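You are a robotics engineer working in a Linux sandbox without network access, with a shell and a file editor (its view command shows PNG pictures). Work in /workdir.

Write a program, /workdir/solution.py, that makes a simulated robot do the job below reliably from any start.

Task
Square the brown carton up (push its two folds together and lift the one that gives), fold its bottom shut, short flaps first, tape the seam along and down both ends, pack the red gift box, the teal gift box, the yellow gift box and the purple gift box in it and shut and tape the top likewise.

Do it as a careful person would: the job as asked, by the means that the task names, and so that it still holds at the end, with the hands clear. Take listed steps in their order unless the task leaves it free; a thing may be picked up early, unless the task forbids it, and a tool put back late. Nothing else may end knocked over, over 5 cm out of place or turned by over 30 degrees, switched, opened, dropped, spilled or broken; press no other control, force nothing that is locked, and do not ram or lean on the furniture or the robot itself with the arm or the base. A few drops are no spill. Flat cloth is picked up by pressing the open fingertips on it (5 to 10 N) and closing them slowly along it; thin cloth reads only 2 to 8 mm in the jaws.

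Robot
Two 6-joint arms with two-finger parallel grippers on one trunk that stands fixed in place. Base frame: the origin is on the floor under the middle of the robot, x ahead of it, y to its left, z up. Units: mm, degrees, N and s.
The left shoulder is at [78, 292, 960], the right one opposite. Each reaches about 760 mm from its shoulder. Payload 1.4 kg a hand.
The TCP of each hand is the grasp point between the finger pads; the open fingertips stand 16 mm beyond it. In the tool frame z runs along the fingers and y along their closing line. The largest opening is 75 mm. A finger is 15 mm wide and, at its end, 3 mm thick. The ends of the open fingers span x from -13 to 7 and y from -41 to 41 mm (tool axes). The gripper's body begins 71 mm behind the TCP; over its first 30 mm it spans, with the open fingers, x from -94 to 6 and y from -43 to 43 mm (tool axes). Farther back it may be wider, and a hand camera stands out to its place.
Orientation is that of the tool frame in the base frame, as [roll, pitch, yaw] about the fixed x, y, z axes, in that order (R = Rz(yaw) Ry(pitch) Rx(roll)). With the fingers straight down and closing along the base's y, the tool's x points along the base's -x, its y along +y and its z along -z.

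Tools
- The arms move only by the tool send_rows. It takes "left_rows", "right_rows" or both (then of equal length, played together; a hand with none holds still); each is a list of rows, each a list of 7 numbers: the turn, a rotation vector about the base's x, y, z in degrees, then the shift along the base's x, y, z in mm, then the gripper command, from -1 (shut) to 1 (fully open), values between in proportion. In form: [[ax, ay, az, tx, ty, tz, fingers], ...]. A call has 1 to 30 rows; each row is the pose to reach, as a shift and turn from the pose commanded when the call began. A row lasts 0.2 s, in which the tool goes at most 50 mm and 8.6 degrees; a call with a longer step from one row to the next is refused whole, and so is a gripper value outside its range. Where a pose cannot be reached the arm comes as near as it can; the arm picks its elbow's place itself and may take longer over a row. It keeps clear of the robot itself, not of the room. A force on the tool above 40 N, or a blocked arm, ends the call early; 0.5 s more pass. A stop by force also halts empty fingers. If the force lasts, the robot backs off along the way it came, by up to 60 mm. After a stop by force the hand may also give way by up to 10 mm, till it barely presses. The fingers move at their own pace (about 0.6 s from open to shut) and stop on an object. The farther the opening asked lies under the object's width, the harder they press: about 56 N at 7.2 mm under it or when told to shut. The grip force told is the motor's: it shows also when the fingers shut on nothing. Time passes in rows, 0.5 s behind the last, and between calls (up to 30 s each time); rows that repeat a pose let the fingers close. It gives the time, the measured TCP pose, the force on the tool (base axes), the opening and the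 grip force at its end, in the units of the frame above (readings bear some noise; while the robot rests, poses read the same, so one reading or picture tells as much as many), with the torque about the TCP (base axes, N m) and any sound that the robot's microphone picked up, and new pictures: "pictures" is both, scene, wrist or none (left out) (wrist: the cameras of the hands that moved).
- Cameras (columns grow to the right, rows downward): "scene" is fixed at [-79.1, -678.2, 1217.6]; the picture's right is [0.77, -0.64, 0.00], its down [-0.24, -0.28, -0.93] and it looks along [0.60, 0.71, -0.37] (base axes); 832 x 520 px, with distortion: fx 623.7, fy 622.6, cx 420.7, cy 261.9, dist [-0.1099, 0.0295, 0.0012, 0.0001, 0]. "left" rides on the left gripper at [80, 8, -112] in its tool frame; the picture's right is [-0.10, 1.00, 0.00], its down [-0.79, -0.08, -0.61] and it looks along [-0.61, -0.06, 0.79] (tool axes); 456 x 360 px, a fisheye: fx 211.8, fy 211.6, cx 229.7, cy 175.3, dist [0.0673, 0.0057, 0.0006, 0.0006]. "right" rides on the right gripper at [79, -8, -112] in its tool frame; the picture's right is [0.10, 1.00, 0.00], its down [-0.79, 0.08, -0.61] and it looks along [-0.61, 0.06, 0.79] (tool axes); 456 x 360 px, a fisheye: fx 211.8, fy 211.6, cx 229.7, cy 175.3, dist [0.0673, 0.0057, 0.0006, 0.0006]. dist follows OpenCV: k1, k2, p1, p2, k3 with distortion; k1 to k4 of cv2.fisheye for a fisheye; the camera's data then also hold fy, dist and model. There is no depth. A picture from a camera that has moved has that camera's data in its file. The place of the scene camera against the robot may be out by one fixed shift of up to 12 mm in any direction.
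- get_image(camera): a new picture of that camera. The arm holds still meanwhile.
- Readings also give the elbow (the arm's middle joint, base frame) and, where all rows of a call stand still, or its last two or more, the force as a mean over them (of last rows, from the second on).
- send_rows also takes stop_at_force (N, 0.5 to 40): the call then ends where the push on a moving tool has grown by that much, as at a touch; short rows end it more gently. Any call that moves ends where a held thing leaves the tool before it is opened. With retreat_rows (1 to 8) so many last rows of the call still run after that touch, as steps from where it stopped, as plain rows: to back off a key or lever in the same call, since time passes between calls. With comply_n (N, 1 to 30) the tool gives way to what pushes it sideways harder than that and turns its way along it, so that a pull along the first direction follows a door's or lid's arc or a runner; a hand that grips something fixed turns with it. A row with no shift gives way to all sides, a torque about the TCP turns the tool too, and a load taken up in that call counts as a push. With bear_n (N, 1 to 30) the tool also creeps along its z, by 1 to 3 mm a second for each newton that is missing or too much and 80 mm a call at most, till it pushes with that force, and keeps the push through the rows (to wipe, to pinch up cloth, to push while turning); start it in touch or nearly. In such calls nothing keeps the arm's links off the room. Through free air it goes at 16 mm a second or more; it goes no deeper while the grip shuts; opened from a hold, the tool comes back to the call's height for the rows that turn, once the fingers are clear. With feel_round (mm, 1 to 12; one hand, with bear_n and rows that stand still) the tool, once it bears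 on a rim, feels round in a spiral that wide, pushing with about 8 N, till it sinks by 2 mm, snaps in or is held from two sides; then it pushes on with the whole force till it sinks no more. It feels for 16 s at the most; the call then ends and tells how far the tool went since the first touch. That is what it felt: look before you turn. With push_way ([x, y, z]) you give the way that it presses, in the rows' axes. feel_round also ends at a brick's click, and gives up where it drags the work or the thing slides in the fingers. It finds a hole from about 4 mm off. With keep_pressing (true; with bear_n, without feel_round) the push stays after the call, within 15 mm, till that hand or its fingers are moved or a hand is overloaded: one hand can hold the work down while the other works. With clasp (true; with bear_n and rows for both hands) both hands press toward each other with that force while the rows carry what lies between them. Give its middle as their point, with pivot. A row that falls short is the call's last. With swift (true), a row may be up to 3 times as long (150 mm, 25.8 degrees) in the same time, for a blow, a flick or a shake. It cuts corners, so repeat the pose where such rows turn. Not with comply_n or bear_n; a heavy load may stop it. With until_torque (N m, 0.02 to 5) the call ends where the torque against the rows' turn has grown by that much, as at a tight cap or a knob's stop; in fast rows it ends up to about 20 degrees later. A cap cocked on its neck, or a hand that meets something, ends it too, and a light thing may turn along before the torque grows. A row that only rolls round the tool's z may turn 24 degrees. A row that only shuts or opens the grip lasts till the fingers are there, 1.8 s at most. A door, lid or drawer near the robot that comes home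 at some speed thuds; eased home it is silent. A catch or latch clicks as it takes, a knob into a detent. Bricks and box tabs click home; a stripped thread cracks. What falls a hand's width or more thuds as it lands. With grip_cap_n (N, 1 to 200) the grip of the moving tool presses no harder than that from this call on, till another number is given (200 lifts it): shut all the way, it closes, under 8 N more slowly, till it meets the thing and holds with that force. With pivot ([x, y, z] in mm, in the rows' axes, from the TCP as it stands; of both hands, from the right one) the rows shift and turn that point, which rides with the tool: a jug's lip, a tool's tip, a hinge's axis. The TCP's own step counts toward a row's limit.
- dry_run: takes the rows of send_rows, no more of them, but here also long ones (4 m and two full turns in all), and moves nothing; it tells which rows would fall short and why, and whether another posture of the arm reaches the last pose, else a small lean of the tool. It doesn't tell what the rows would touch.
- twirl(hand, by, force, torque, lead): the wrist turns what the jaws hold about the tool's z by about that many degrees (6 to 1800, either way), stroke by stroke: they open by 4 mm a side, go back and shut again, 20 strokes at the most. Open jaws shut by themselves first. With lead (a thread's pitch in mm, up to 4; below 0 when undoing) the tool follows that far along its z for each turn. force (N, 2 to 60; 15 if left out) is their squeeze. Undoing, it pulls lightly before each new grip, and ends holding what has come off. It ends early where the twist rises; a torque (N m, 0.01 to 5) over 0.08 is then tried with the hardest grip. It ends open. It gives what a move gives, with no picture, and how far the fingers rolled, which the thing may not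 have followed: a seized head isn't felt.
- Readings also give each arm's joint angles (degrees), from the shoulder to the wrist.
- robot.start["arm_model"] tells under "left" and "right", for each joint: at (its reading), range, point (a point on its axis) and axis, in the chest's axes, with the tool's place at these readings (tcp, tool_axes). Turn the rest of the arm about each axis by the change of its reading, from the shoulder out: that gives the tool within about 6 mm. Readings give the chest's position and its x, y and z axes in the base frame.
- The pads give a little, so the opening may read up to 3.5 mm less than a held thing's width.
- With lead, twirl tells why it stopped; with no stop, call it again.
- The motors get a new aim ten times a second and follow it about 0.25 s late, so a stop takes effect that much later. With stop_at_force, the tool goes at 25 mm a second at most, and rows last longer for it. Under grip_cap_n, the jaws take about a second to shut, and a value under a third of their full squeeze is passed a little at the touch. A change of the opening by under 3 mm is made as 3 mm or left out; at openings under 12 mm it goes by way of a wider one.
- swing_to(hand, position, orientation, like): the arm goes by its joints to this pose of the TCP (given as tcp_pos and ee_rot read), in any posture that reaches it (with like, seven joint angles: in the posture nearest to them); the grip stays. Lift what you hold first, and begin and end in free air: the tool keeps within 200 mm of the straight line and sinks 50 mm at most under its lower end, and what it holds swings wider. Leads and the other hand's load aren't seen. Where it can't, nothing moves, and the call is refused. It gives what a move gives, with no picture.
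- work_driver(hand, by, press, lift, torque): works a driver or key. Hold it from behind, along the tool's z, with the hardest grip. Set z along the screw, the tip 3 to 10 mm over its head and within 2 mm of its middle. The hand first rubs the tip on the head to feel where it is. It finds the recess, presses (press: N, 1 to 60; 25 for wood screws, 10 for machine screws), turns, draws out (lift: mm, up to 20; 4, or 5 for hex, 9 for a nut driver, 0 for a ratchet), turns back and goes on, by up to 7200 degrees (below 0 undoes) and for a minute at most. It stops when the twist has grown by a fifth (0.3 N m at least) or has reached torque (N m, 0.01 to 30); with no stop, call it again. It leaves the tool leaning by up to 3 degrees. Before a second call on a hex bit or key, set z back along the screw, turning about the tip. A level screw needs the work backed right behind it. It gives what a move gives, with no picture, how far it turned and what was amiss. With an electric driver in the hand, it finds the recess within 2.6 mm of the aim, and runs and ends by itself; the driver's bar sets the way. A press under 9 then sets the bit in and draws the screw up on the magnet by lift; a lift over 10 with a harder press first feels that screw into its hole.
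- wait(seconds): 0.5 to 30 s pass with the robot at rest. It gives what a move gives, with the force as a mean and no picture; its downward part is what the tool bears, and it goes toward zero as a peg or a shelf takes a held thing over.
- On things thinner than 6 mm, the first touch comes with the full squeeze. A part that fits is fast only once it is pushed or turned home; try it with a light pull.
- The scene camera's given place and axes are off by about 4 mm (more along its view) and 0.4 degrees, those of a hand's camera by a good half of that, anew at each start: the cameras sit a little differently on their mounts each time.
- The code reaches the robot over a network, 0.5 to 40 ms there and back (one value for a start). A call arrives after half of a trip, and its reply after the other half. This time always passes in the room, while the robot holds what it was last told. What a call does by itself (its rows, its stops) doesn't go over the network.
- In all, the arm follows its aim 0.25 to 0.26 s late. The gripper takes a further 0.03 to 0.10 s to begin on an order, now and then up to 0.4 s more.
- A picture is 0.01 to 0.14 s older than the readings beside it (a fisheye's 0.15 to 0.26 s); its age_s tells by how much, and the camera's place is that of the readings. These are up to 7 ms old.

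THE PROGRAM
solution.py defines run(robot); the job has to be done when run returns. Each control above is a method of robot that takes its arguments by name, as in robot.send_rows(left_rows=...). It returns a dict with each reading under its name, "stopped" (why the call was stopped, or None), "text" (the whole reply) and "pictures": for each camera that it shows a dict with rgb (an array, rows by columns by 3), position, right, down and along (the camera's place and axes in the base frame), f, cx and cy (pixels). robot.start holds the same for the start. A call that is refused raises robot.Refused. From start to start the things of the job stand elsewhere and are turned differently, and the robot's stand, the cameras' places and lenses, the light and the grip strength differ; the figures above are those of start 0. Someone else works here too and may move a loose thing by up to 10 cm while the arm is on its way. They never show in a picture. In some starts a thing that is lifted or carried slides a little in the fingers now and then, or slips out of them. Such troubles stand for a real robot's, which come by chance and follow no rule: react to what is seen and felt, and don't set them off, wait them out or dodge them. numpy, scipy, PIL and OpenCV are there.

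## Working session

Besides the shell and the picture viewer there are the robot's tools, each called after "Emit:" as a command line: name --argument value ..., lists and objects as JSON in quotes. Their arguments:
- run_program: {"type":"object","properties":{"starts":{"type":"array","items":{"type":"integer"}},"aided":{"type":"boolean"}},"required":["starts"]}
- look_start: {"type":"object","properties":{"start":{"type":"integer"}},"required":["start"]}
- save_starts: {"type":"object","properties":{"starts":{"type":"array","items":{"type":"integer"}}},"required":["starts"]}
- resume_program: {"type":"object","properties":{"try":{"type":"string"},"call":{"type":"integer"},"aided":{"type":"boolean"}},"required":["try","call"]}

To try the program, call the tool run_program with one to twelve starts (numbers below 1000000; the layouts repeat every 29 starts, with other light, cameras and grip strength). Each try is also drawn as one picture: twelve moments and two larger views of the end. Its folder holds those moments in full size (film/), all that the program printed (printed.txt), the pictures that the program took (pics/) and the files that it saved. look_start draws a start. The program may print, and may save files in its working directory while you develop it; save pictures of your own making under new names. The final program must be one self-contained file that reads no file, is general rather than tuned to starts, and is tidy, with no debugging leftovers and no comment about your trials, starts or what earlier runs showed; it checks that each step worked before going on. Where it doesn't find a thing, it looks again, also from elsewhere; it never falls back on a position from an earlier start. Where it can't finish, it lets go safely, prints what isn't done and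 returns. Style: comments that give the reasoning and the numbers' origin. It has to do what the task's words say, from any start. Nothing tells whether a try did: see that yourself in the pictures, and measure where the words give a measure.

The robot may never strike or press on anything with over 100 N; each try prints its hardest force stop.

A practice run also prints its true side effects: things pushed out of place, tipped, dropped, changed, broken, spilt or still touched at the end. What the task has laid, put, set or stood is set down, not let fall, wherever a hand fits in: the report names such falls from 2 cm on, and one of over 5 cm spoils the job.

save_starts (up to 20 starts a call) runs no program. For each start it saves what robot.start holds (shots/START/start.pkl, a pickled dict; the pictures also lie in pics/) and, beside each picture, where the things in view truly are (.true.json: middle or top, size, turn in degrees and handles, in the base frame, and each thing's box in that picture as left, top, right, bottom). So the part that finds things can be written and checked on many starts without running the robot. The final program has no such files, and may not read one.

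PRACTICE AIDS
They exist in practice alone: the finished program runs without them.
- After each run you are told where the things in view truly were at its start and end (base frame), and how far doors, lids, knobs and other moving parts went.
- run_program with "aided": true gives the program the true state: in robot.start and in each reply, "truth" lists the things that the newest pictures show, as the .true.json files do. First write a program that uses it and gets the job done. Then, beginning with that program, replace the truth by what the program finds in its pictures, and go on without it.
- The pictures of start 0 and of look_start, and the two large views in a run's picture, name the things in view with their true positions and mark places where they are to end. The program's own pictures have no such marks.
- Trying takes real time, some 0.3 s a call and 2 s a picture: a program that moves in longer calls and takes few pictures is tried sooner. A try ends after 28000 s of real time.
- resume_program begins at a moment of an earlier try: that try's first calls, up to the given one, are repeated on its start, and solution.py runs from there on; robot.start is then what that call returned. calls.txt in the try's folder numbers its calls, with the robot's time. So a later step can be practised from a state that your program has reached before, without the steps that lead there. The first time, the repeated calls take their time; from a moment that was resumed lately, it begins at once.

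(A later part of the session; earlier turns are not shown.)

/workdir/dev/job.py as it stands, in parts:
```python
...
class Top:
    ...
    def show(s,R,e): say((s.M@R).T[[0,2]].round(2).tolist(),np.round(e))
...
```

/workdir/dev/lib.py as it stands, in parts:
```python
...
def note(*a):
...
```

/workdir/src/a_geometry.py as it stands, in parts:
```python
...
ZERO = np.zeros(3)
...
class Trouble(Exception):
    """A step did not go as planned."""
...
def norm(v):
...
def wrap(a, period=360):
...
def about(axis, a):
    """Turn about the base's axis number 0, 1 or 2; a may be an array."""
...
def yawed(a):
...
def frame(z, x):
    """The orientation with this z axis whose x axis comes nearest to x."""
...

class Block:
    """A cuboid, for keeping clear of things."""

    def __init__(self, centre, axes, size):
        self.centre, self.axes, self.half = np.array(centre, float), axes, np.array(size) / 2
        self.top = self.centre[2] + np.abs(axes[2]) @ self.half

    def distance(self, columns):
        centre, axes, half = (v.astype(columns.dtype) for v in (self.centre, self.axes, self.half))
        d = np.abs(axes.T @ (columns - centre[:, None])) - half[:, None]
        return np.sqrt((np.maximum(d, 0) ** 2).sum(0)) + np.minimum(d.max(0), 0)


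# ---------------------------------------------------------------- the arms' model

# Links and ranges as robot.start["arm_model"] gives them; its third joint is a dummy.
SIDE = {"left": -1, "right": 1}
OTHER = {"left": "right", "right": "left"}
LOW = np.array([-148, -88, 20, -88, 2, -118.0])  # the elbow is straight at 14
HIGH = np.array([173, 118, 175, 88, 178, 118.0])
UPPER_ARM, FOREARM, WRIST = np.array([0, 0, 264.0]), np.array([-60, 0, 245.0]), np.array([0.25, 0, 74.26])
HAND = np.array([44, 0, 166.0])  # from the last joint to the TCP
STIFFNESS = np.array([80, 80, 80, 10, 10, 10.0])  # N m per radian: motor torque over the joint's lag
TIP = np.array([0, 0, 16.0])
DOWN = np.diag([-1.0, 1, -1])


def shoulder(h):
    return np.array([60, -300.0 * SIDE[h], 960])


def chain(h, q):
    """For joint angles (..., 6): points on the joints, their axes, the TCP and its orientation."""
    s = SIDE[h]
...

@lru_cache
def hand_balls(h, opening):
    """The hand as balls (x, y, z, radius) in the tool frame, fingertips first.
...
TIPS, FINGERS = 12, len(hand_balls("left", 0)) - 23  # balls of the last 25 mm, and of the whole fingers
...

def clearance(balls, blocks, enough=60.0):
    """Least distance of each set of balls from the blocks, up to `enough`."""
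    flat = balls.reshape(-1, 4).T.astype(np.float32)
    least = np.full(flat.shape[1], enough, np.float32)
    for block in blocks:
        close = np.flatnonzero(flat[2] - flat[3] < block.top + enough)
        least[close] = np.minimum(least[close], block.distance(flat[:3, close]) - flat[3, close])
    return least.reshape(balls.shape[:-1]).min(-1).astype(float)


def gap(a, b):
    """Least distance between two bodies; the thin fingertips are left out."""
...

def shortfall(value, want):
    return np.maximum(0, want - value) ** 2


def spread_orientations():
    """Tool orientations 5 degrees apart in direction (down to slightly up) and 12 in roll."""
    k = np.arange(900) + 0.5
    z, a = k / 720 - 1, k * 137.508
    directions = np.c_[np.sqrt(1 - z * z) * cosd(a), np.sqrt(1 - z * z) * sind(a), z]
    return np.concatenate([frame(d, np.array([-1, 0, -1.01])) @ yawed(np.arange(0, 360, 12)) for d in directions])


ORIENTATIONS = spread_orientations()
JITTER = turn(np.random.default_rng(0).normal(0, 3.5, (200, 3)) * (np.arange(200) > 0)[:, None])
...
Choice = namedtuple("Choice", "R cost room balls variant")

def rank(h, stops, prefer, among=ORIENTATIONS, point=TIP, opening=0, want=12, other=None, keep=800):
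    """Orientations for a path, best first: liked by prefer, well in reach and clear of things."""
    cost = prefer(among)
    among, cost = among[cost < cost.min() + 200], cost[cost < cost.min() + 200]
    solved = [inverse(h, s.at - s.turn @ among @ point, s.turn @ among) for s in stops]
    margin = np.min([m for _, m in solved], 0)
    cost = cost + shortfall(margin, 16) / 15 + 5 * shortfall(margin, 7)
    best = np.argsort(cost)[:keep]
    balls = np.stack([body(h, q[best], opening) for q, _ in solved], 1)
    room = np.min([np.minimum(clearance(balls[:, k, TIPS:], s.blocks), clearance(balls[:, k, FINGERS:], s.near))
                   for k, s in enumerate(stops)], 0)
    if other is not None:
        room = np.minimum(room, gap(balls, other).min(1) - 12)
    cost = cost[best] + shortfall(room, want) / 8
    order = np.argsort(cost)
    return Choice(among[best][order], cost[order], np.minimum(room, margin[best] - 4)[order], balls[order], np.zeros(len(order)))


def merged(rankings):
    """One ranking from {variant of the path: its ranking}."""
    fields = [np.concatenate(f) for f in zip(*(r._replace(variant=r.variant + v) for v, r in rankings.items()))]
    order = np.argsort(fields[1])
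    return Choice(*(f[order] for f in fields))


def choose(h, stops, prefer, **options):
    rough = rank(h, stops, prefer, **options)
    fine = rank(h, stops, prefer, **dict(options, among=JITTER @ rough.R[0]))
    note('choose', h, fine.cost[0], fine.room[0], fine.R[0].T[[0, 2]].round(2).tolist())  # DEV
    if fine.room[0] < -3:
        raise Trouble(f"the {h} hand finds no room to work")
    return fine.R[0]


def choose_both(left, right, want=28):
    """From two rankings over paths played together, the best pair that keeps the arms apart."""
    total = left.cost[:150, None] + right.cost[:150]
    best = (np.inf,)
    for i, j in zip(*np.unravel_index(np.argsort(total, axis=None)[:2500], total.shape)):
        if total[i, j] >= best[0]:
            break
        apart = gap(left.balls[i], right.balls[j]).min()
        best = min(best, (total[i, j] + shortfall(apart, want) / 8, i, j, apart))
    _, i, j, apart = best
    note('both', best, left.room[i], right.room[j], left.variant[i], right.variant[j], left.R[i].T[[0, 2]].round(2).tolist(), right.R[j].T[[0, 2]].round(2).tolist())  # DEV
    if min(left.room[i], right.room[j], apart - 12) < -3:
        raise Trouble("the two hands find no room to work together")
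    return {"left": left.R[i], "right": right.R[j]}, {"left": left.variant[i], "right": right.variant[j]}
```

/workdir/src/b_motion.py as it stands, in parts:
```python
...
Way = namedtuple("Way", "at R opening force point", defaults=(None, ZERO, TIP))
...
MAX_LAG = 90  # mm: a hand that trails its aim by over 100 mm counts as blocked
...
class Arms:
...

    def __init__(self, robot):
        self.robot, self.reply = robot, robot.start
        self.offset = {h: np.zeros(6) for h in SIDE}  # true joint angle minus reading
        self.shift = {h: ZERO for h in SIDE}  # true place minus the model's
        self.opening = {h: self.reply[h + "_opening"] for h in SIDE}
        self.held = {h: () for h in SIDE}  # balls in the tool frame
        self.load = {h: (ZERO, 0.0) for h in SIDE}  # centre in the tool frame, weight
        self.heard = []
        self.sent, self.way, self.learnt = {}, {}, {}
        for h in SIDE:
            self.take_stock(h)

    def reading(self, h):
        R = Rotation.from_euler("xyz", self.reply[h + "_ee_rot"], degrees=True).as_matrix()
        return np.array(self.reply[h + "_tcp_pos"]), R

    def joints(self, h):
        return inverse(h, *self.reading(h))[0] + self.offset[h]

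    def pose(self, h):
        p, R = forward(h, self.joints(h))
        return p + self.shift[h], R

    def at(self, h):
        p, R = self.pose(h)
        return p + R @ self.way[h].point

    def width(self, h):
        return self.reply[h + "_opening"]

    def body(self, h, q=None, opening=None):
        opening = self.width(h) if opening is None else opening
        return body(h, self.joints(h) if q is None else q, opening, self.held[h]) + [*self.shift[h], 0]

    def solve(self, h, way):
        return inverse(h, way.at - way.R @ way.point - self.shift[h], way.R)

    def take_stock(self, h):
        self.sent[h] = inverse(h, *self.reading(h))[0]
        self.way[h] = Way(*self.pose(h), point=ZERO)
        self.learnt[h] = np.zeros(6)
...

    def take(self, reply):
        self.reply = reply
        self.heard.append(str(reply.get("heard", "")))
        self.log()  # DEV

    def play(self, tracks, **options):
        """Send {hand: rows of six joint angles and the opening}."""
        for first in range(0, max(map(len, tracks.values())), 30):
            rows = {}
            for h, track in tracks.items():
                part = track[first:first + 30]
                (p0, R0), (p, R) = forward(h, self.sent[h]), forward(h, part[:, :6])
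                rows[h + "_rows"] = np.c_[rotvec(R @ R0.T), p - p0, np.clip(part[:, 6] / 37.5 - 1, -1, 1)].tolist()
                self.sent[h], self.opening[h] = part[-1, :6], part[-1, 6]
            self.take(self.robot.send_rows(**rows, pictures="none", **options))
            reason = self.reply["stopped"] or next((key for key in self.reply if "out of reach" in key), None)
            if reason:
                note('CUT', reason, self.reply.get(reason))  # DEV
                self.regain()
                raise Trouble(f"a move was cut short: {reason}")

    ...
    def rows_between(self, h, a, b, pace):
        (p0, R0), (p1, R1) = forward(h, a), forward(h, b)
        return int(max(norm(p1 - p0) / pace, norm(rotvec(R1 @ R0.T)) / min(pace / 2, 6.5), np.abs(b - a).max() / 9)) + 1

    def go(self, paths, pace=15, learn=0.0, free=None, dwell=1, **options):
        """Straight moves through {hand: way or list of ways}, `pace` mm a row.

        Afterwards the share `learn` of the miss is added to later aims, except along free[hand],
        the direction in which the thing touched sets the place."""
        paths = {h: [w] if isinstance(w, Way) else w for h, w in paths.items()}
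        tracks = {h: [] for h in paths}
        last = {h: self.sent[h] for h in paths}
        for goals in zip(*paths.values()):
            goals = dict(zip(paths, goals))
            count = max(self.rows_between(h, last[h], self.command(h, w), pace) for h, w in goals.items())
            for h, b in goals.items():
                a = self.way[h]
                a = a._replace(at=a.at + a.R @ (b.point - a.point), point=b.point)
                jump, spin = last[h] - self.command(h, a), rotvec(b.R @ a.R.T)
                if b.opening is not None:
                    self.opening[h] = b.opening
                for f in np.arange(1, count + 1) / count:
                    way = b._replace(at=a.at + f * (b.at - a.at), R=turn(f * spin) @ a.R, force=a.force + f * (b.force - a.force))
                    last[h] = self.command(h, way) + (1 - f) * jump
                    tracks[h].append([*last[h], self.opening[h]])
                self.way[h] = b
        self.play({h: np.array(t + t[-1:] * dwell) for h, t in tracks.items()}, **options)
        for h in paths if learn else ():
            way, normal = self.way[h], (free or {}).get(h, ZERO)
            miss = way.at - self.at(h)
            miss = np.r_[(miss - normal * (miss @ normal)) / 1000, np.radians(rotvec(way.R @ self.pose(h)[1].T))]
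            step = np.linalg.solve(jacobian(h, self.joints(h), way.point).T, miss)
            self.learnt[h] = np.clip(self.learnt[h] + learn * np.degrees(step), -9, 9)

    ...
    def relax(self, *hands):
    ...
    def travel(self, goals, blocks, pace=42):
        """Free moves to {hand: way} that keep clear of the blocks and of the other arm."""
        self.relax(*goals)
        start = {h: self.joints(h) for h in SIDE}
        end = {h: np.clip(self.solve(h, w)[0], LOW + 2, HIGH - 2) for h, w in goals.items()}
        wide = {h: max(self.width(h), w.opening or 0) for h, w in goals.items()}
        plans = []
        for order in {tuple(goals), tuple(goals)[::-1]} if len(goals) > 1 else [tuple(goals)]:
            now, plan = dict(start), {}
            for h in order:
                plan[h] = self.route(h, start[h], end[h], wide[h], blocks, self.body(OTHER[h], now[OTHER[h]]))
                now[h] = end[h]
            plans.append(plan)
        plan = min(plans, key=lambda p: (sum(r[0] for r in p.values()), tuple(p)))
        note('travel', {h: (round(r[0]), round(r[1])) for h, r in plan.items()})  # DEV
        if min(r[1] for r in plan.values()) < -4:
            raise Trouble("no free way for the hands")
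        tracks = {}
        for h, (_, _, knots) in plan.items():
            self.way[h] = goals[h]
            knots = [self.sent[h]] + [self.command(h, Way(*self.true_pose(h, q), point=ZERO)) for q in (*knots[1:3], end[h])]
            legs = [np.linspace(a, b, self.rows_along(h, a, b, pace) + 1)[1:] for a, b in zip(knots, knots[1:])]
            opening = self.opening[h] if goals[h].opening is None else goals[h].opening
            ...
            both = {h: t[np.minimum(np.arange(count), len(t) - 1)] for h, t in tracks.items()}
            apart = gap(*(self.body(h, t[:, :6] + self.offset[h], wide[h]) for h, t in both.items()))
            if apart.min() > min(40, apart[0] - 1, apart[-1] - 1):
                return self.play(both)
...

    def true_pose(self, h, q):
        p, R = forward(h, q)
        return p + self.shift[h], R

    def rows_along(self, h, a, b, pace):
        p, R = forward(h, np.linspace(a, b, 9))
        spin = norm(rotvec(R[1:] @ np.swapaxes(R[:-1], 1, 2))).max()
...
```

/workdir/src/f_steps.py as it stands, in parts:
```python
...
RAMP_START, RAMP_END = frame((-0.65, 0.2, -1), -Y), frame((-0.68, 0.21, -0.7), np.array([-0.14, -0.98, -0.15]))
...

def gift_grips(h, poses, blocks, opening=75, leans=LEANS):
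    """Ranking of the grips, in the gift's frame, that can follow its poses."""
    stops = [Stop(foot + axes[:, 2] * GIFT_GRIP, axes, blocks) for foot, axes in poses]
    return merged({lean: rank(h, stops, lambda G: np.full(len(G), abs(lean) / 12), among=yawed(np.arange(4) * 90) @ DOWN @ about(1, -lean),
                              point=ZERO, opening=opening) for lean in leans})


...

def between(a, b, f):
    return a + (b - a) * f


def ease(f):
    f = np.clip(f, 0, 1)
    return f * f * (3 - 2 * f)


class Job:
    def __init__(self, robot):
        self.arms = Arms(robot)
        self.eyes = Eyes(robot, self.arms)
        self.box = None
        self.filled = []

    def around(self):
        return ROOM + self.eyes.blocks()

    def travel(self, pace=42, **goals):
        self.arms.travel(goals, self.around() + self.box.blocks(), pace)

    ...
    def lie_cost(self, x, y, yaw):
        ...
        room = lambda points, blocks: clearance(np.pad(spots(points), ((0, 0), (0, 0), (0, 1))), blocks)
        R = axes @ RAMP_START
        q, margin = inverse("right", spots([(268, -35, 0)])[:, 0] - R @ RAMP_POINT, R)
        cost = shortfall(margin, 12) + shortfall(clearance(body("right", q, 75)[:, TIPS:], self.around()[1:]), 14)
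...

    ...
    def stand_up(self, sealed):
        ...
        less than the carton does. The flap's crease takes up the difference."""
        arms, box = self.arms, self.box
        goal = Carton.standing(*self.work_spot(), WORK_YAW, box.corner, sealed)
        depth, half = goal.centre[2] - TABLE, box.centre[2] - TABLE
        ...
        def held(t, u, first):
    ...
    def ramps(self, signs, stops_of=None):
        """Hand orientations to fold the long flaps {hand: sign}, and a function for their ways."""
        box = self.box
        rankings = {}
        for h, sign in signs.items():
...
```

```bash
cd /workdir && cp -r src dev/src_v1 && python3 - <<'E'
s=open('src/a_geometry.py').read()
head=s[:s.index("# ---------------------------------------------------------------- the arms' model")]
head=head.replace('''class Block:''','''def between(a, b, f):
    return a + (b - a) * f


def ease(f):
    f = np.clip(f, 0, 1)
    return f * f * (3 - 2 * f)


def shortfall(value, want):
    return np.maximum(0, want - value) ** 2


class Guess:
    """Numbers to be fitted to pictures, believed to lie within `spread` of where they start."""

    def __init__(self, value, spread):
        self.value, self.mean, self.spread = (np.array(v, float) for v in (value, value, spread))


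class Block:''')
hb=s[s.index("@lru_cache"):s.index("def body(")]
cl=s[s.index("def clearance("):s.index("def shortfall(")]
ori=s[s.index("def spread_orientations"):s.index("def rank(")]
mer=s[s.index("def merged("):s.index("def choose(")]
both=s[s.index("def choose_both("):]
consts='''# ---------------------------------------------------------------- the arms' model

# Links and ranges as robot.start["arm_model"] gives them; its third joint is a dummy.
SIDE = {"left": -1, "right": 1}
OTHER = {"left": "right", "right": "left"}
LOW = np.array([-148, -88, 20, -88, 2, -118.0])  # the elbow is straight at 14
HIGH = np.array([173, 118, 175, 88, 178, 118.0])
UPPER_ARM, FOREARM, WRIST = np.array([0, 0, 264.0]), np.array([-60, 0, 245.0]), np.array([0.25, 0, 74.26])
HAND = np.array([44, 0, 166.0])  # from the last joint to the TCP
TIP = np.array([0, 0, 16.0])
DOWN = np.diag([-1.0, 1, -1])

# The motors are springs (N m per radian: their torque over their lag). Behind the motors, unseen by
# the readings, the gears give way (degrees per N m) and have play (degrees), as the cameras show.
STIFFNESS = np.array([80, 80, 80, 10, 10, 10.0])
GIVE = np.array([0.057, 0.057, 0.057, 0.4, 0.4, 0.4])
PLAY = np.array([0, 0, 0, 0.13, 0.16, 0])


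'''
arm='''class Arm:
    """An arm's kinematics. `mounting` is its shoulder's shift, and its tilt about x and y."""

    def __init__(self, hand, tilt=0.0):
        self.hand, self.side = hand, SIDE[hand]
        self.mounting = Guess([0, 0, 0, 0, tilt], [15, 4, 5, 0.5, 0.6])
        self.offset = Guess(np.zeros(6), [0.8, 0.8, 0.8, 3.5, 1.5, 3.5])  # true joint angles minus readings

    def shoulder(self):
        *shift, roll, pitch = self.mounting.value
        return np.array([60, -300.0 * self.side, 960]) + shift, about(0, roll) @ about(1, pitch)

    def chain(self, q):
        """For joint angles (..., 6): points on the joints, their axes, the TCP and its orientation."""
        s, (origin, tilt) = self.side, self.shoulder()
        base = tilt @ yawed(s * q[..., 0])
        upper, fore, wrist = (base @ about(1, q[..., 1:k].sum(-1)) for k in (2, 3, 4))
        R = wrist @ about(0, s * (q[..., 4] - 90)) @ yawed(s * q[..., 5])
        links = [0 * base[..., 0], 20.26 * base[..., 0], upper @ UPPER_ARM, fore @ FOREARM, wrist @ WRIST, 0 * base[..., 0]]
        points = origin + np.cumsum(np.stack(links, -2), -2)
        axes = np.stack([s * base[..., 2]] + [base[..., 1]] * 3 + [s * wrist[..., 0], s * R[..., 2]], -2)
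        return points, axes, points[..., 5, :] + R @ HAND, R

    def forward(self, q):
        return self.chain(q)[2:]

    def inverse(self, p, R):
        """Joint angles for TCP poses, and how far they stay from the limits (below 0: out of reach)."""
        s, (origin, tilt) = self.side, self.shoulder()
        c = (p - R @ HAND - origin) @ tilt
        swing = np.degrees(np.arctan2(c[..., 1], c[..., 0]))
        M = yawed(-swing) @ tilt.T @ R
        pitch = wrap(np.degrees(np.arctan2(M[..., 0, 2], M[..., 2, 2])) - 110) + 110
        w = about(1, pitch) @ WRIST
        out, up = np.hypot(c[..., 0], c[..., 1]) - 20.26 - w[..., 0], c[..., 2] - w[..., 2]
        a, b, d = norm(UPPER_ARM), norm(FOREARM), np.hypot(out, up)
        bend = np.arccos(np.clip((d * d - a * a - b * b) / (2 * a * b), -1, 1))
        lift = np.degrees(np.arctan2(out, up) - np.arctan2(b * np.sin(bend), a + b * np.cos(bend)))
        elbow = np.degrees(bend + np.arctan2(-FOREARM[0], FOREARM[2]))
        lean = -np.degrees(np.arcsin(np.clip(M[..., 1, 2], -1, 1)))
        roll = np.degrees(np.arctan2(M[..., 1, 0], M[..., 1, 1]))
        q = np.stack([s * swing, lift, elbow, pitch - lift - elbow, 90 + s * lean, s * roll], -1)
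        read = q - self.offset.value
        return q, np.minimum(np.minimum(read - LOW, HIGH - read).min(-1), (a + b - d) / 2)

    def jacobian(self, q, point):
        """Motion of a tool point (m) and turn of the tool per radian of each joint, one joint a row."""
        points, axes, p, R = self.chain(q)
        return np.hstack([np.cross(axes, p + R @ point - points) / 1000, axes])

    def beyond(self, q, torque=0):
        """How far the joints stand beyond their readings while the motors add this torque."""
        points, axes, p, R = self.chain(q)
        weights = ((2, (points[1] + points[2]) / 2, 11.8), (3, (points[2] + points[3]) / 2, 9.8), (5, points[4], 4.9), (6, p + R @ [-35, 0, -110], 7.8))
        load = sum(np.cross(axes, points - centre)[:, 2] * weight / 1000 * (np.arange(6) < k) for k, centre, weight in weights) - torque
        return self.offset.value + GIVE * load + PLAY * np.tanh(load / 0.03)

    def body(self, q, opening=0, held=()):
        """Hand, held thing and arm as balls (..., n, 4) in the base frame."""
        points, axes, p, R = self.chain(q)
        hand = np.vstack([hand_balls(self.hand, opening), *held])
        _, root, elbow, wrist, last, _ = np.moveaxis(points, -2, 0)
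        motor = self.side * axes[..., 4, :]
        arm = [last - 72 * motor, last - 40 * motor, (last + wrist) / 2]
        arm += [wrist + f * (elbow - wrist) for f in np.arange(6) / 5] + [elbow + f * (root - elbow) for f in (0.25, 0.5)]
        centres = np.concatenate([p[..., None, :] + hand[:, :3] @ np.swapaxes(R, -1, -2), np.stack(arm, -2)], -2)
        radii = np.r_[hand[:, 3], 35, 33, 33, 36, 34, 34, 34, 34, 42, 38, 38]
        return np.concatenate([centres, np.broadcast_to(radii[:, None], centres.shape[:-1] + (1,))], -1)

    def rank(self, stops, prefer, among=ORIENTATIONS, point=TIP, opening=0, want=12, other=None, keep=800):
        """Orientations for a path, best first: liked by prefer, well in reach and clear of things."""
        cost = prefer(among)
        among, cost = among[cost < cost.min() + 200], cost[cost < cost.min() + 200]
        solved = [self.inverse(s.at - s.turn @ among @ point, s.turn @ among) for s in stops]
        margin = np.min([m for _, m in solved], 0)
        cost = cost + shortfall(margin, 16) / 15 + 5 * shortfall(margin, 7)
        best = np.argsort(cost)[:keep]
        balls = np.stack([self.body(q[best], opening) for q, _ in solved], 1)
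        room = np.min([np.minimum(clearance(balls[:, k, TIPS:], s.blocks), clearance(balls[:, k, FINGERS:], s.near))
                       for k, s in enumerate(stops)], 0)
        if other is not None:
            room = np.minimum(room, gap(balls, other).min(1) - 12)
        cost = cost[best] + shortfall(room, want) / 8
        order = np.argsort(cost)
        return Choice(among[best][order], cost[order], np.minimum(room, margin[best] - 4)[order], balls[order], np.zeros(len(order)))

    def choose(self, stops, prefer, **options):
        rough = self.rank(stops, prefer, **options)
        fine = self.rank(stops, prefer, **dict(options, among=JITTER @ rough.R[0]))
        note('choose', self.hand, fine.cost[0], fine.room[0], fine.R[0].T[[0, 2]].round(2).tolist())  # DEV
        if fine.room[0] < -3:
            raise Trouble(f"the {self.hand} hand finds no room to work")
        return fine.R[0]


TOLD = {h: Arm(h) for h in SIDE}  # the arms as the robot itself reckons them


'''
open('src/a_geometry.py','w').write(head+consts+hb+cl+ori+arm+mer+both)

s=open('src/b_motion.py').read()
a=s.index("    def __init__(self, robot):"); b=s.index("    def take(self, reply):")
s=s[:a]+'''    def __init__(self, robot):
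        self.robot, self.reply = robot, robot.start
        self.model = {h: Arm(h, tilt=-1.2) for h in SIDE}
        self.nudge = {h: ZERO for h in SIDE}  # true place minus the model's, from a close look in this posture
        self.opening = {h: self.reply[h + "_opening"] for h in SIDE}
        self.held = {h: () for h in SIDE}  # balls in the tool frame
        self.load = {h: (ZERO, 0.0) for h in SIDE}  # centre in the tool frame, weight
        self.heard = []
        self.sent, self.way, self.learnt = {}, {}, {}
        for h in SIDE:
            self.take_stock(h)

    def __getitem__(self, h):
        return self.model[h]

    def reading(self, h):
        R = Rotation.from_euler("xyz", self.reply[h + "_ee_rot"], degrees=True).as_matrix()
        return TOLD[h].inverse(np.array(self.reply[h + "_tcp_pos"]), R)[0]

    def joints(self, h):
        read, way = self.reading(h), self.way[h]
        q = read + self[h].beyond(read, self.torque(h, read, way.point, way.force))
        q[0] -= 0.15 * np.tanh((self.sent[h][0] - read[0]) / 0.2)  # no weight takes up the first joint's play
        return q

    def pose(self, h):
        p, R = self[h].forward(self.joints(h))
        return p + self.nudge[h], R

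    def at(self, h):
        p, R = self.pose(h)
        return p + R @ self.way[h].point

    def width(self, h):
        return self.reply[h + "_opening"]

    def body(self, h, q=None, opening=None):
        return self[h].body(self.joints(h) if q is None else q, self.width(h) if opening is None else opening, self.held[h])

    def solve(self, h, way):
        return self[h].inverse(way.at - way.R @ way.point - self.nudge[h], way.R)

    def take_stock(self, h):
        self.sent[h], self.learnt[h], self.way[h] = self.reading(h), np.zeros(6), Way(ZERO, DOWN)
        self.way[h] = Way(*self.pose(h), point=ZERO)

    def torque(self, h, q, point, force):
        centre, weight = self.load[h]
        return self[h].jacobian(q, point)[:, :3] @ force + self[h].jacobian(q, centre)[:, 2] * weight

    def push(self, h):
        """The force with which the tool point presses, from the joints' lag, weighted by their friction."""
        q, point = self.joints(h), self.way[h].point
        torque = np.radians(self.sent[h] - self.reading(h)) * STIFFNESS - self.torque(h, q, point, ZERO)
        return np.linalg.lstsq(self[h].jacobian(q, point)[:, :3] / STIFFNESS[:, None], torque / STIFFNESS, rcond=None)[0]

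    def command(self, h, way):
        q, margin = self.solve(h, way)
        if margin < -8:
            raise Trouble(f"a place is out of the {h} hand's reach")
        torque = self.torque(h, q, way.point, way.force)
        lag = np.degrees(torque / STIFFNESS)
        lag *= MAX_LAG / max(MAX_LAG, norm(np.radians(lag) @ self[h].jacobian(q, ZERO)[:, :3]) * 1000)
        return np.clip(q - self[h].beyond(q, torque) + lag + self.learnt[h], LOW + 1, HIGH - 1)

'''+s[b:]
s=s.replace("forward(h, self.sent[h])","TOLD[h].forward(self.sent[h])").replace("forward(h, part[:, :6])","TOLD[h].forward(part[:, :6])")
s=s.replace("forward(h, a), forward(h, b)","TOLD[h].forward(a), TOLD[h].forward(b)").replace("jacobian(h, self.joints(h), way.point)","self[h].jacobian(self.joints(h), way.point)")
s=s.replace("forward(h, np.linspace(a, b, 9))","TOLD[h].forward(np.linspace(a, b, 9))")
s=s.replace('''    def true_pose(self, h, q):
        p, R = forward(h, q)
        return p + self.shift[h], R

''','').replace("Way(*self.true_pose(h, q), point=ZERO)","Way(*self[h].forward(q), point=ZERO)")
s=s.replace("t[:, :6] + self.offset[h]","t[:, :6] + self[h].offset.value")
s=s.replace('''        self.relax(*goals)
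        start''','''        self.relax(*goals)
        self.nudge.update(dict.fromkeys(goals, ZERO))
        start''')
open('src/b_motion.py','w').write(s)

import re
s=open('src/f_steps.py').read()
s=s.replace('''def between(a, b, f):
    return a + (b - a) * f


def ease(f):
    f = np.clip(f, 0, 1)
    return f * f * (3 - 2 * f)


''','')
s=s.replace('def gift_grips(h, poses','def gift_grips(arm, poses').replace('merged({lean: rank(h, stops','merged({lean: arm.rank(stops')
s=re.sub(r'gift_grips\(("left"|"right"), ',r'gift_grips(arms[\1], ',s)
s=re.sub(r'(?<![\.\w])(rank|choose|inverse|body)\((h|"left"|"right"), ',r'arms[\2].\1(',s)
s=s.replace('''        R = axes @ RAMP_START
        q, margin = arms["right"].inverse(''','''        arm, R = self.arms["right"], axes @ RAMP_START
        q, margin = arm.inverse(''').replace('clearance(arms["right"].body(q, 75)','clearance(arm.body(q, 75)')
s=s.replace('''        box = self.box
        rankings = {}''','''        arms, box = self.arms, self.box
        rankings = {}''')
open('src/f_steps.py','w').write(s)
E
grep -n "forward(\|inverse(\|jacobian(\|rank(\|[^.]body(" src/b_motion.py src/f_steps.py | cut -c1-150; cat dev/fake.py dev/t7.py dev/base.py
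```

```text
src/b_motion.py:40:        return TOLD[h].inverse(np.array(self.reply[h + "_tcp_pos"]), R)[0]
src/b_motion.py:49:        p, R = self[h].forward(self.joints(h))
src/b_motion.py:59:    def body(self, h, q=None, opening=None):
src/b_motion.py:63:        return self[h].inverse(way.at - way.R @ way.point - self.nudge[h], way.R)
src/b_motion.py:71:        return self[h].jacobian(q, point)[:, :3] @ force + self[h].jacobian(q, centre)[:, 2] * weight
src/b_motion.py:77:        return np.linalg.lstsq(self[h].jacobian(q, point)[:, :3] / STIFFNESS[:, None], torque / STIFFNESS, rcond=None)[0]
src/b_motion.py:85:        lag *= MAX_LAG / max(MAX_LAG, norm(np.radians(lag) @ self[h].jacobian(q, ZERO)[:, :3]) * 1000)
src/b_motion.py:99:                (p0, R0), (p, R) = TOLD[h].forward(self.sent[h]), TOLD[h].forward(part[:, :6])
src/b_motion.py:114:            p, R = TOLD[h].forward(self.sent[h])
src/b_motion.py:122:        (p0, R0), (p1, R1) = TOLD[h].forward(a), TOLD[h].forward(b)
src/b_motion.py:152:            step = np.linalg.solve(self[h].jacobian(self.joints(h), way.point).T, miss)
src/b_motion.py:221:            knots = [self.sent[h]] + [self.command(h, Way(*self[h].forward(q), point=ZERO)) for q in (*knots[1:3], end[h])]
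src/b_motion.py:236:        p, R = TOLD[h].forward(np.linspace(a, b, 9))
src/f_steps.py:83:    return merged({lean: arm.rank(stops, lambda G: np.full(len(G), abs(lean) / 12), among=yawed(np.arange(4) * 90) @ DOWN @ about(1,
src/f_steps.py:135:        q, margin = arm.inverse(spots([(268, -35, 0)])[:, 0] - R @ RAMP_POINT, R)
src/f_steps.py:157:        R = arms["right"].rank(stops, lambda G: 0 * G[..., 0, 0], among=yawed(np.arange(0, 360, 10)) @ DOWN, opening=75).R[0]
src/f_steps.py:233:            best = arms["right"].rank(stops, lambda G: (G[..., 2] @ box.U) ** 2 * 6, among=frames[0][1] @ PINCHES, point=ZERO, open
src/f_steps.py:278:            rankings[h] = arms[h].rank(stops, lambda G: (G[..., 2] @ box.U) ** 2 * 4, among=frames[0][1] @ PINCHES, point=ZERO, ope
src/f_steps.py:322:            return arms[h].rank(stops, lambda G: angle(G[..., 2], -Z - 0.4 * s * box.U) ** 2 / 200 + abs(n) / 10, keep=600, want=14
src/f_steps.py:350:            rankings[h] = arms[h].rank(stops, lambda G: (ridge_slopes(G, inward).min(-1) - 42) ** 2 / 20
src/f_steps.py:490:        best = merged({u: arms["left"].rank([Stop(self.box.point(u, 58, a), blocks=self.around(), near=[self.box.hull()]) for a in 
src/f_steps.py:553:            return arms[h].rank(stops, lambda G: (angle(G[..., 2], -s * box.U) - 45) ** 2 / 100, want=12)
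src/f_steps.py:605:        margin = arms["right"].inverse((feet + (GIFT_GRIP + OVER_GIFTS) * Z)[:, None], R)[1].max(1)
"kinematic stand-in for the robot: checks reach of an experiment without the simulator"
import sys,os,pickle,time; sys.path.insert(0,'/workdir/dev')
import lib; from lib import *
lib.FAKE=True; lib._out=sys.stdout
class F:
    class Refused(Exception): pass
    def __init__(s,i=20):
        s.start=pickle.load(open(f'/workdir/shots/{i}/start.pkl','rb')); s.r=dict(s.start); s.r['stopped']=None; s.t=0
        s.p={h:(np.array(s.start[h+'_tcp_pos']),Rotation.from_euler('xyz',s.start[h+'_ee_rot'],degrees=True).as_matrix()) for h in SIDE}
    def send_rows(s,left_rows=None,right_rows=None,**k):
        r=dict(s.r); s.t+=.2*len(left_rows or right_rows)+.5; r['clock']=s.t
        assert not(left_rows and right_rows) or len(left_rows)==len(right_rows)
        for h,rows in (('left',left_rows),('right',right_rows)):
            if rows:
                last=s.p[h]
                for w in rows:
                    p,R=s.p[h][0]+w[3:6],turn(w[:3])@s.p[h][1]; q,m=inverse(h,p,R)
                    if m<0: print('ROW OUT',h,p,q)
                    if norm(p-last[0])>50 or norm(rotvec(R@last[1].T))>8.6: print('ROW LONG',h,norm(p-last[0]),norm(rotvec(R@last[1].T)))
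                    last=p,R
                s.p[h]=(p,R); r[h+'_tcp_pos']=list(p); r[h+'_ee_rot']=list(Rotation.from_matrix(R).as_euler('xyz',degrees=True)); r[h+'_opening']=(w[6]+1)*37.5
        a=getattr(s,'arms',None)
        for h in SIDE if a else ():   # pretend that the world pushes back exactly
            w=a.way[h]; q=inverse(h,*s.p[h])[0]; q=q-np.degrees(a.torque(h,a.solve(h,w)[0],w.point,w.force)/STIFFNESS); p,R=forward(h,q)
            r[h+'_tcp_pos']=list(p); r[h+'_ee_rot']=list(Rotation.from_matrix(R).as_euler('xyz',degrees=True))
            if norm(p-s.p[h][0])>100: print('LAG',h,norm(p-s.p[h][0]).round())
        s.r=r; return r
    def wait(s,seconds): s.t+=seconds; return s.r
    def swing_to(s,**k): return s.r
    def get_image(s,camera): return {'pictures':s.start['pictures'],'truth':[]}
def quiet():
    lib.Arms.log=lambda s:None; lib.TruthEyes.peek=lambda s,*a:None
from fake import *
quiet(); r=F(); job=start20(r); r.arms=job.arms
for c in ((442,-156),(500,-170),(420,-110)):
  box=job.box=Carton.standing(*c,-52,sealed=True); print(c)
  for k,slot in enumerate(SLOTS):
    job.filled=SLOTS[:k]; path=slot_path(box,slot)
    ch=gift_grips('right',path,ROOM+box.blocks()+job.packed(),66,range(-24,49,6))
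    print(k,[(int(v),round(c),round(m),int(heading(R[:,0]))) for v,c,m,R in list(zip(ch.variant,ch.cost,ch.room,ch.R))[:6]])
    if c[0]==442:
      for pose in path:
        w=on_gift(pose,ch.R[0]); q,m=inverse('right',w.at,w.R); b=body('right',q,66)[TIPS:]
        d=[(round(float(clearance(b,[B]))),key,int(np.argmin(B.distance(b[:,:3].T)-b[:,3]))+TIPS) for key,B in list(box.panels().items())+list(enumerate(job.packed()))]; d.sort(key=lambda x:x[0])
        print('    ',I(q),round(float(m)),[(a,key,I(hand_balls('right',66)[i]) if i<len(hand_balls('right',66)) else i) for a,key,i in d[:2]])
import numpy as np, cv2, json, pickle
from scipy.spatial.transform import Rotation as Rot
def Rx(a): a=np.radians(a); c,s=np.cos(a),np.sin(a); return np.array([[1,0,0],[0,c,-s],[0,s,c]])
def Ry(a): a=np.radians(a); c,s=np.cos(a),np.sin(a); return np.array([[c,0,s],[0,1,0],[-s,0,c]])
def Rz(a): a=np.radians(a); c,s=np.cos(a),np.sin(a); return np.array([[c,-s,0],[s,c,0],[0,0,1]])
def rpy(e): return Rz(e[2])@Ry(e[1])@Rx(e[0])
def camR(c):
    R=np.array([c['right'],c['down'],c['along']],float).T
    u,_,v=np.linalg.svd(R); return u@v
def project(c,P,R=None,p=None):
    R=camR(c) if R is None else R; p=np.array(c['position']) if p is None else p
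    X=(np.asarray(P,float)-p)@R; d=c['dist']
    if c['model']=='fisheye':
        r=np.hypot(X[...,0],X[...,1])+1e-9; t=np.arctan2(r,X[...,2]); t2=t*t
        s=t*(1+t2*(d[0]+t2*(d[1]+t2*(d[2]+t2*d[3]))))/r
        x,y=X[...,0]*s,X[...,1]*s
    else:
        a,b=X[...,0]/X[...,2],X[...,1]/X[...,2]; r2=a*a+b*b; k=1+r2*(d[0]+r2*(d[1]+r2*d[4]))
        x=a*k+2*d[2]*a*b+d[3]*(r2+2*a*a); y=b*k+d[2]*(r2+2*b*b)+2*d[3]*a*b
    return np.stack([c['f']*x+c['cx'],c['fy']*y+c['cy']],-1)
def rays(c,uv,R=None):
    R=camR(c) if R is None else R
    uv=np.asarray(uv,float); x=(uv[...,0]-c['cx'])/c['f']; y=(uv[...,1]-c['cy'])/c['fy']; d=c['dist']
    if c['model']=='fisheye':
        td=np.hypot(x,y)+1e-9; t=td.copy()
        for _ in range(12):
            t2=t*t; t=td/(1+t2*(d[0]+t2*(d[1]+t2*(d[2]+t2*d[3]))))
        v=np.stack([x/td*np.sin(t),y/td*np.sin(t),np.cos(t)],-1)
    else:
        a,b=x.copy(),y.copy()
        for _ in range(10):
            r2=a*a+b*b; k=1+r2*(d[0]+r2*(d[1]+r2*d[4]))
            a,b=(x-2*d[2]*a*b-d[3]*(r2+2*a*a))/k,(y-d[2]*(r2+2*b*b)-2*d[3]*a*b)/k
        v=np.stack([a,b,np.ones_like(a)],-1); v/=np.linalg.norm(v,axis=-1,keepdims=True)
    return v@R.T
def on_plane(c,uv,z,R=None,p=None):
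    p=np.array(c['position']) if p is None else p
    v=rays(c,uv,R); return p+v*((z-p[2])/v[...,2])[...,None]
def ortho(c,z,x0,x1,y0,y1,s=1.0,img=None):
    "top view: image up = +x, left = +y"
    xs=np.arange(x1,x0,-1/s); ys=np.arange(y1,y0,-1/s)
    P=np.stack(np.broadcast_arrays(xs[:,None],ys[None,:],z),-1)
    uv=project(c,P).astype(np.float32)
    return cv2.remap(c['rgb'] if img is None else img,uv[...,0],uv[...,1],cv2.INTER_CUBIC)
def load_start(i):
    d=pickle.load(open(f'/workdir/shots/{i}/start.pkl','rb')); T={}
    for c in ['scene','left','right']:
        for t in json.load(open(f'/workdir/shots/{i}/pics/000_{c}.true.json'))['things']: T[t['name']]=t
    return d,T
def load_pic(path):
    c=json.load(open(path[:-4]+'.json')); c['rgb']=cv2.imread(path)[...,::-1].copy(); return c
def save(name,rgb): cv2.imwrite('/workdir/dev/'+name,np.ascontiguousarray(rgb[...,::-1]))
```

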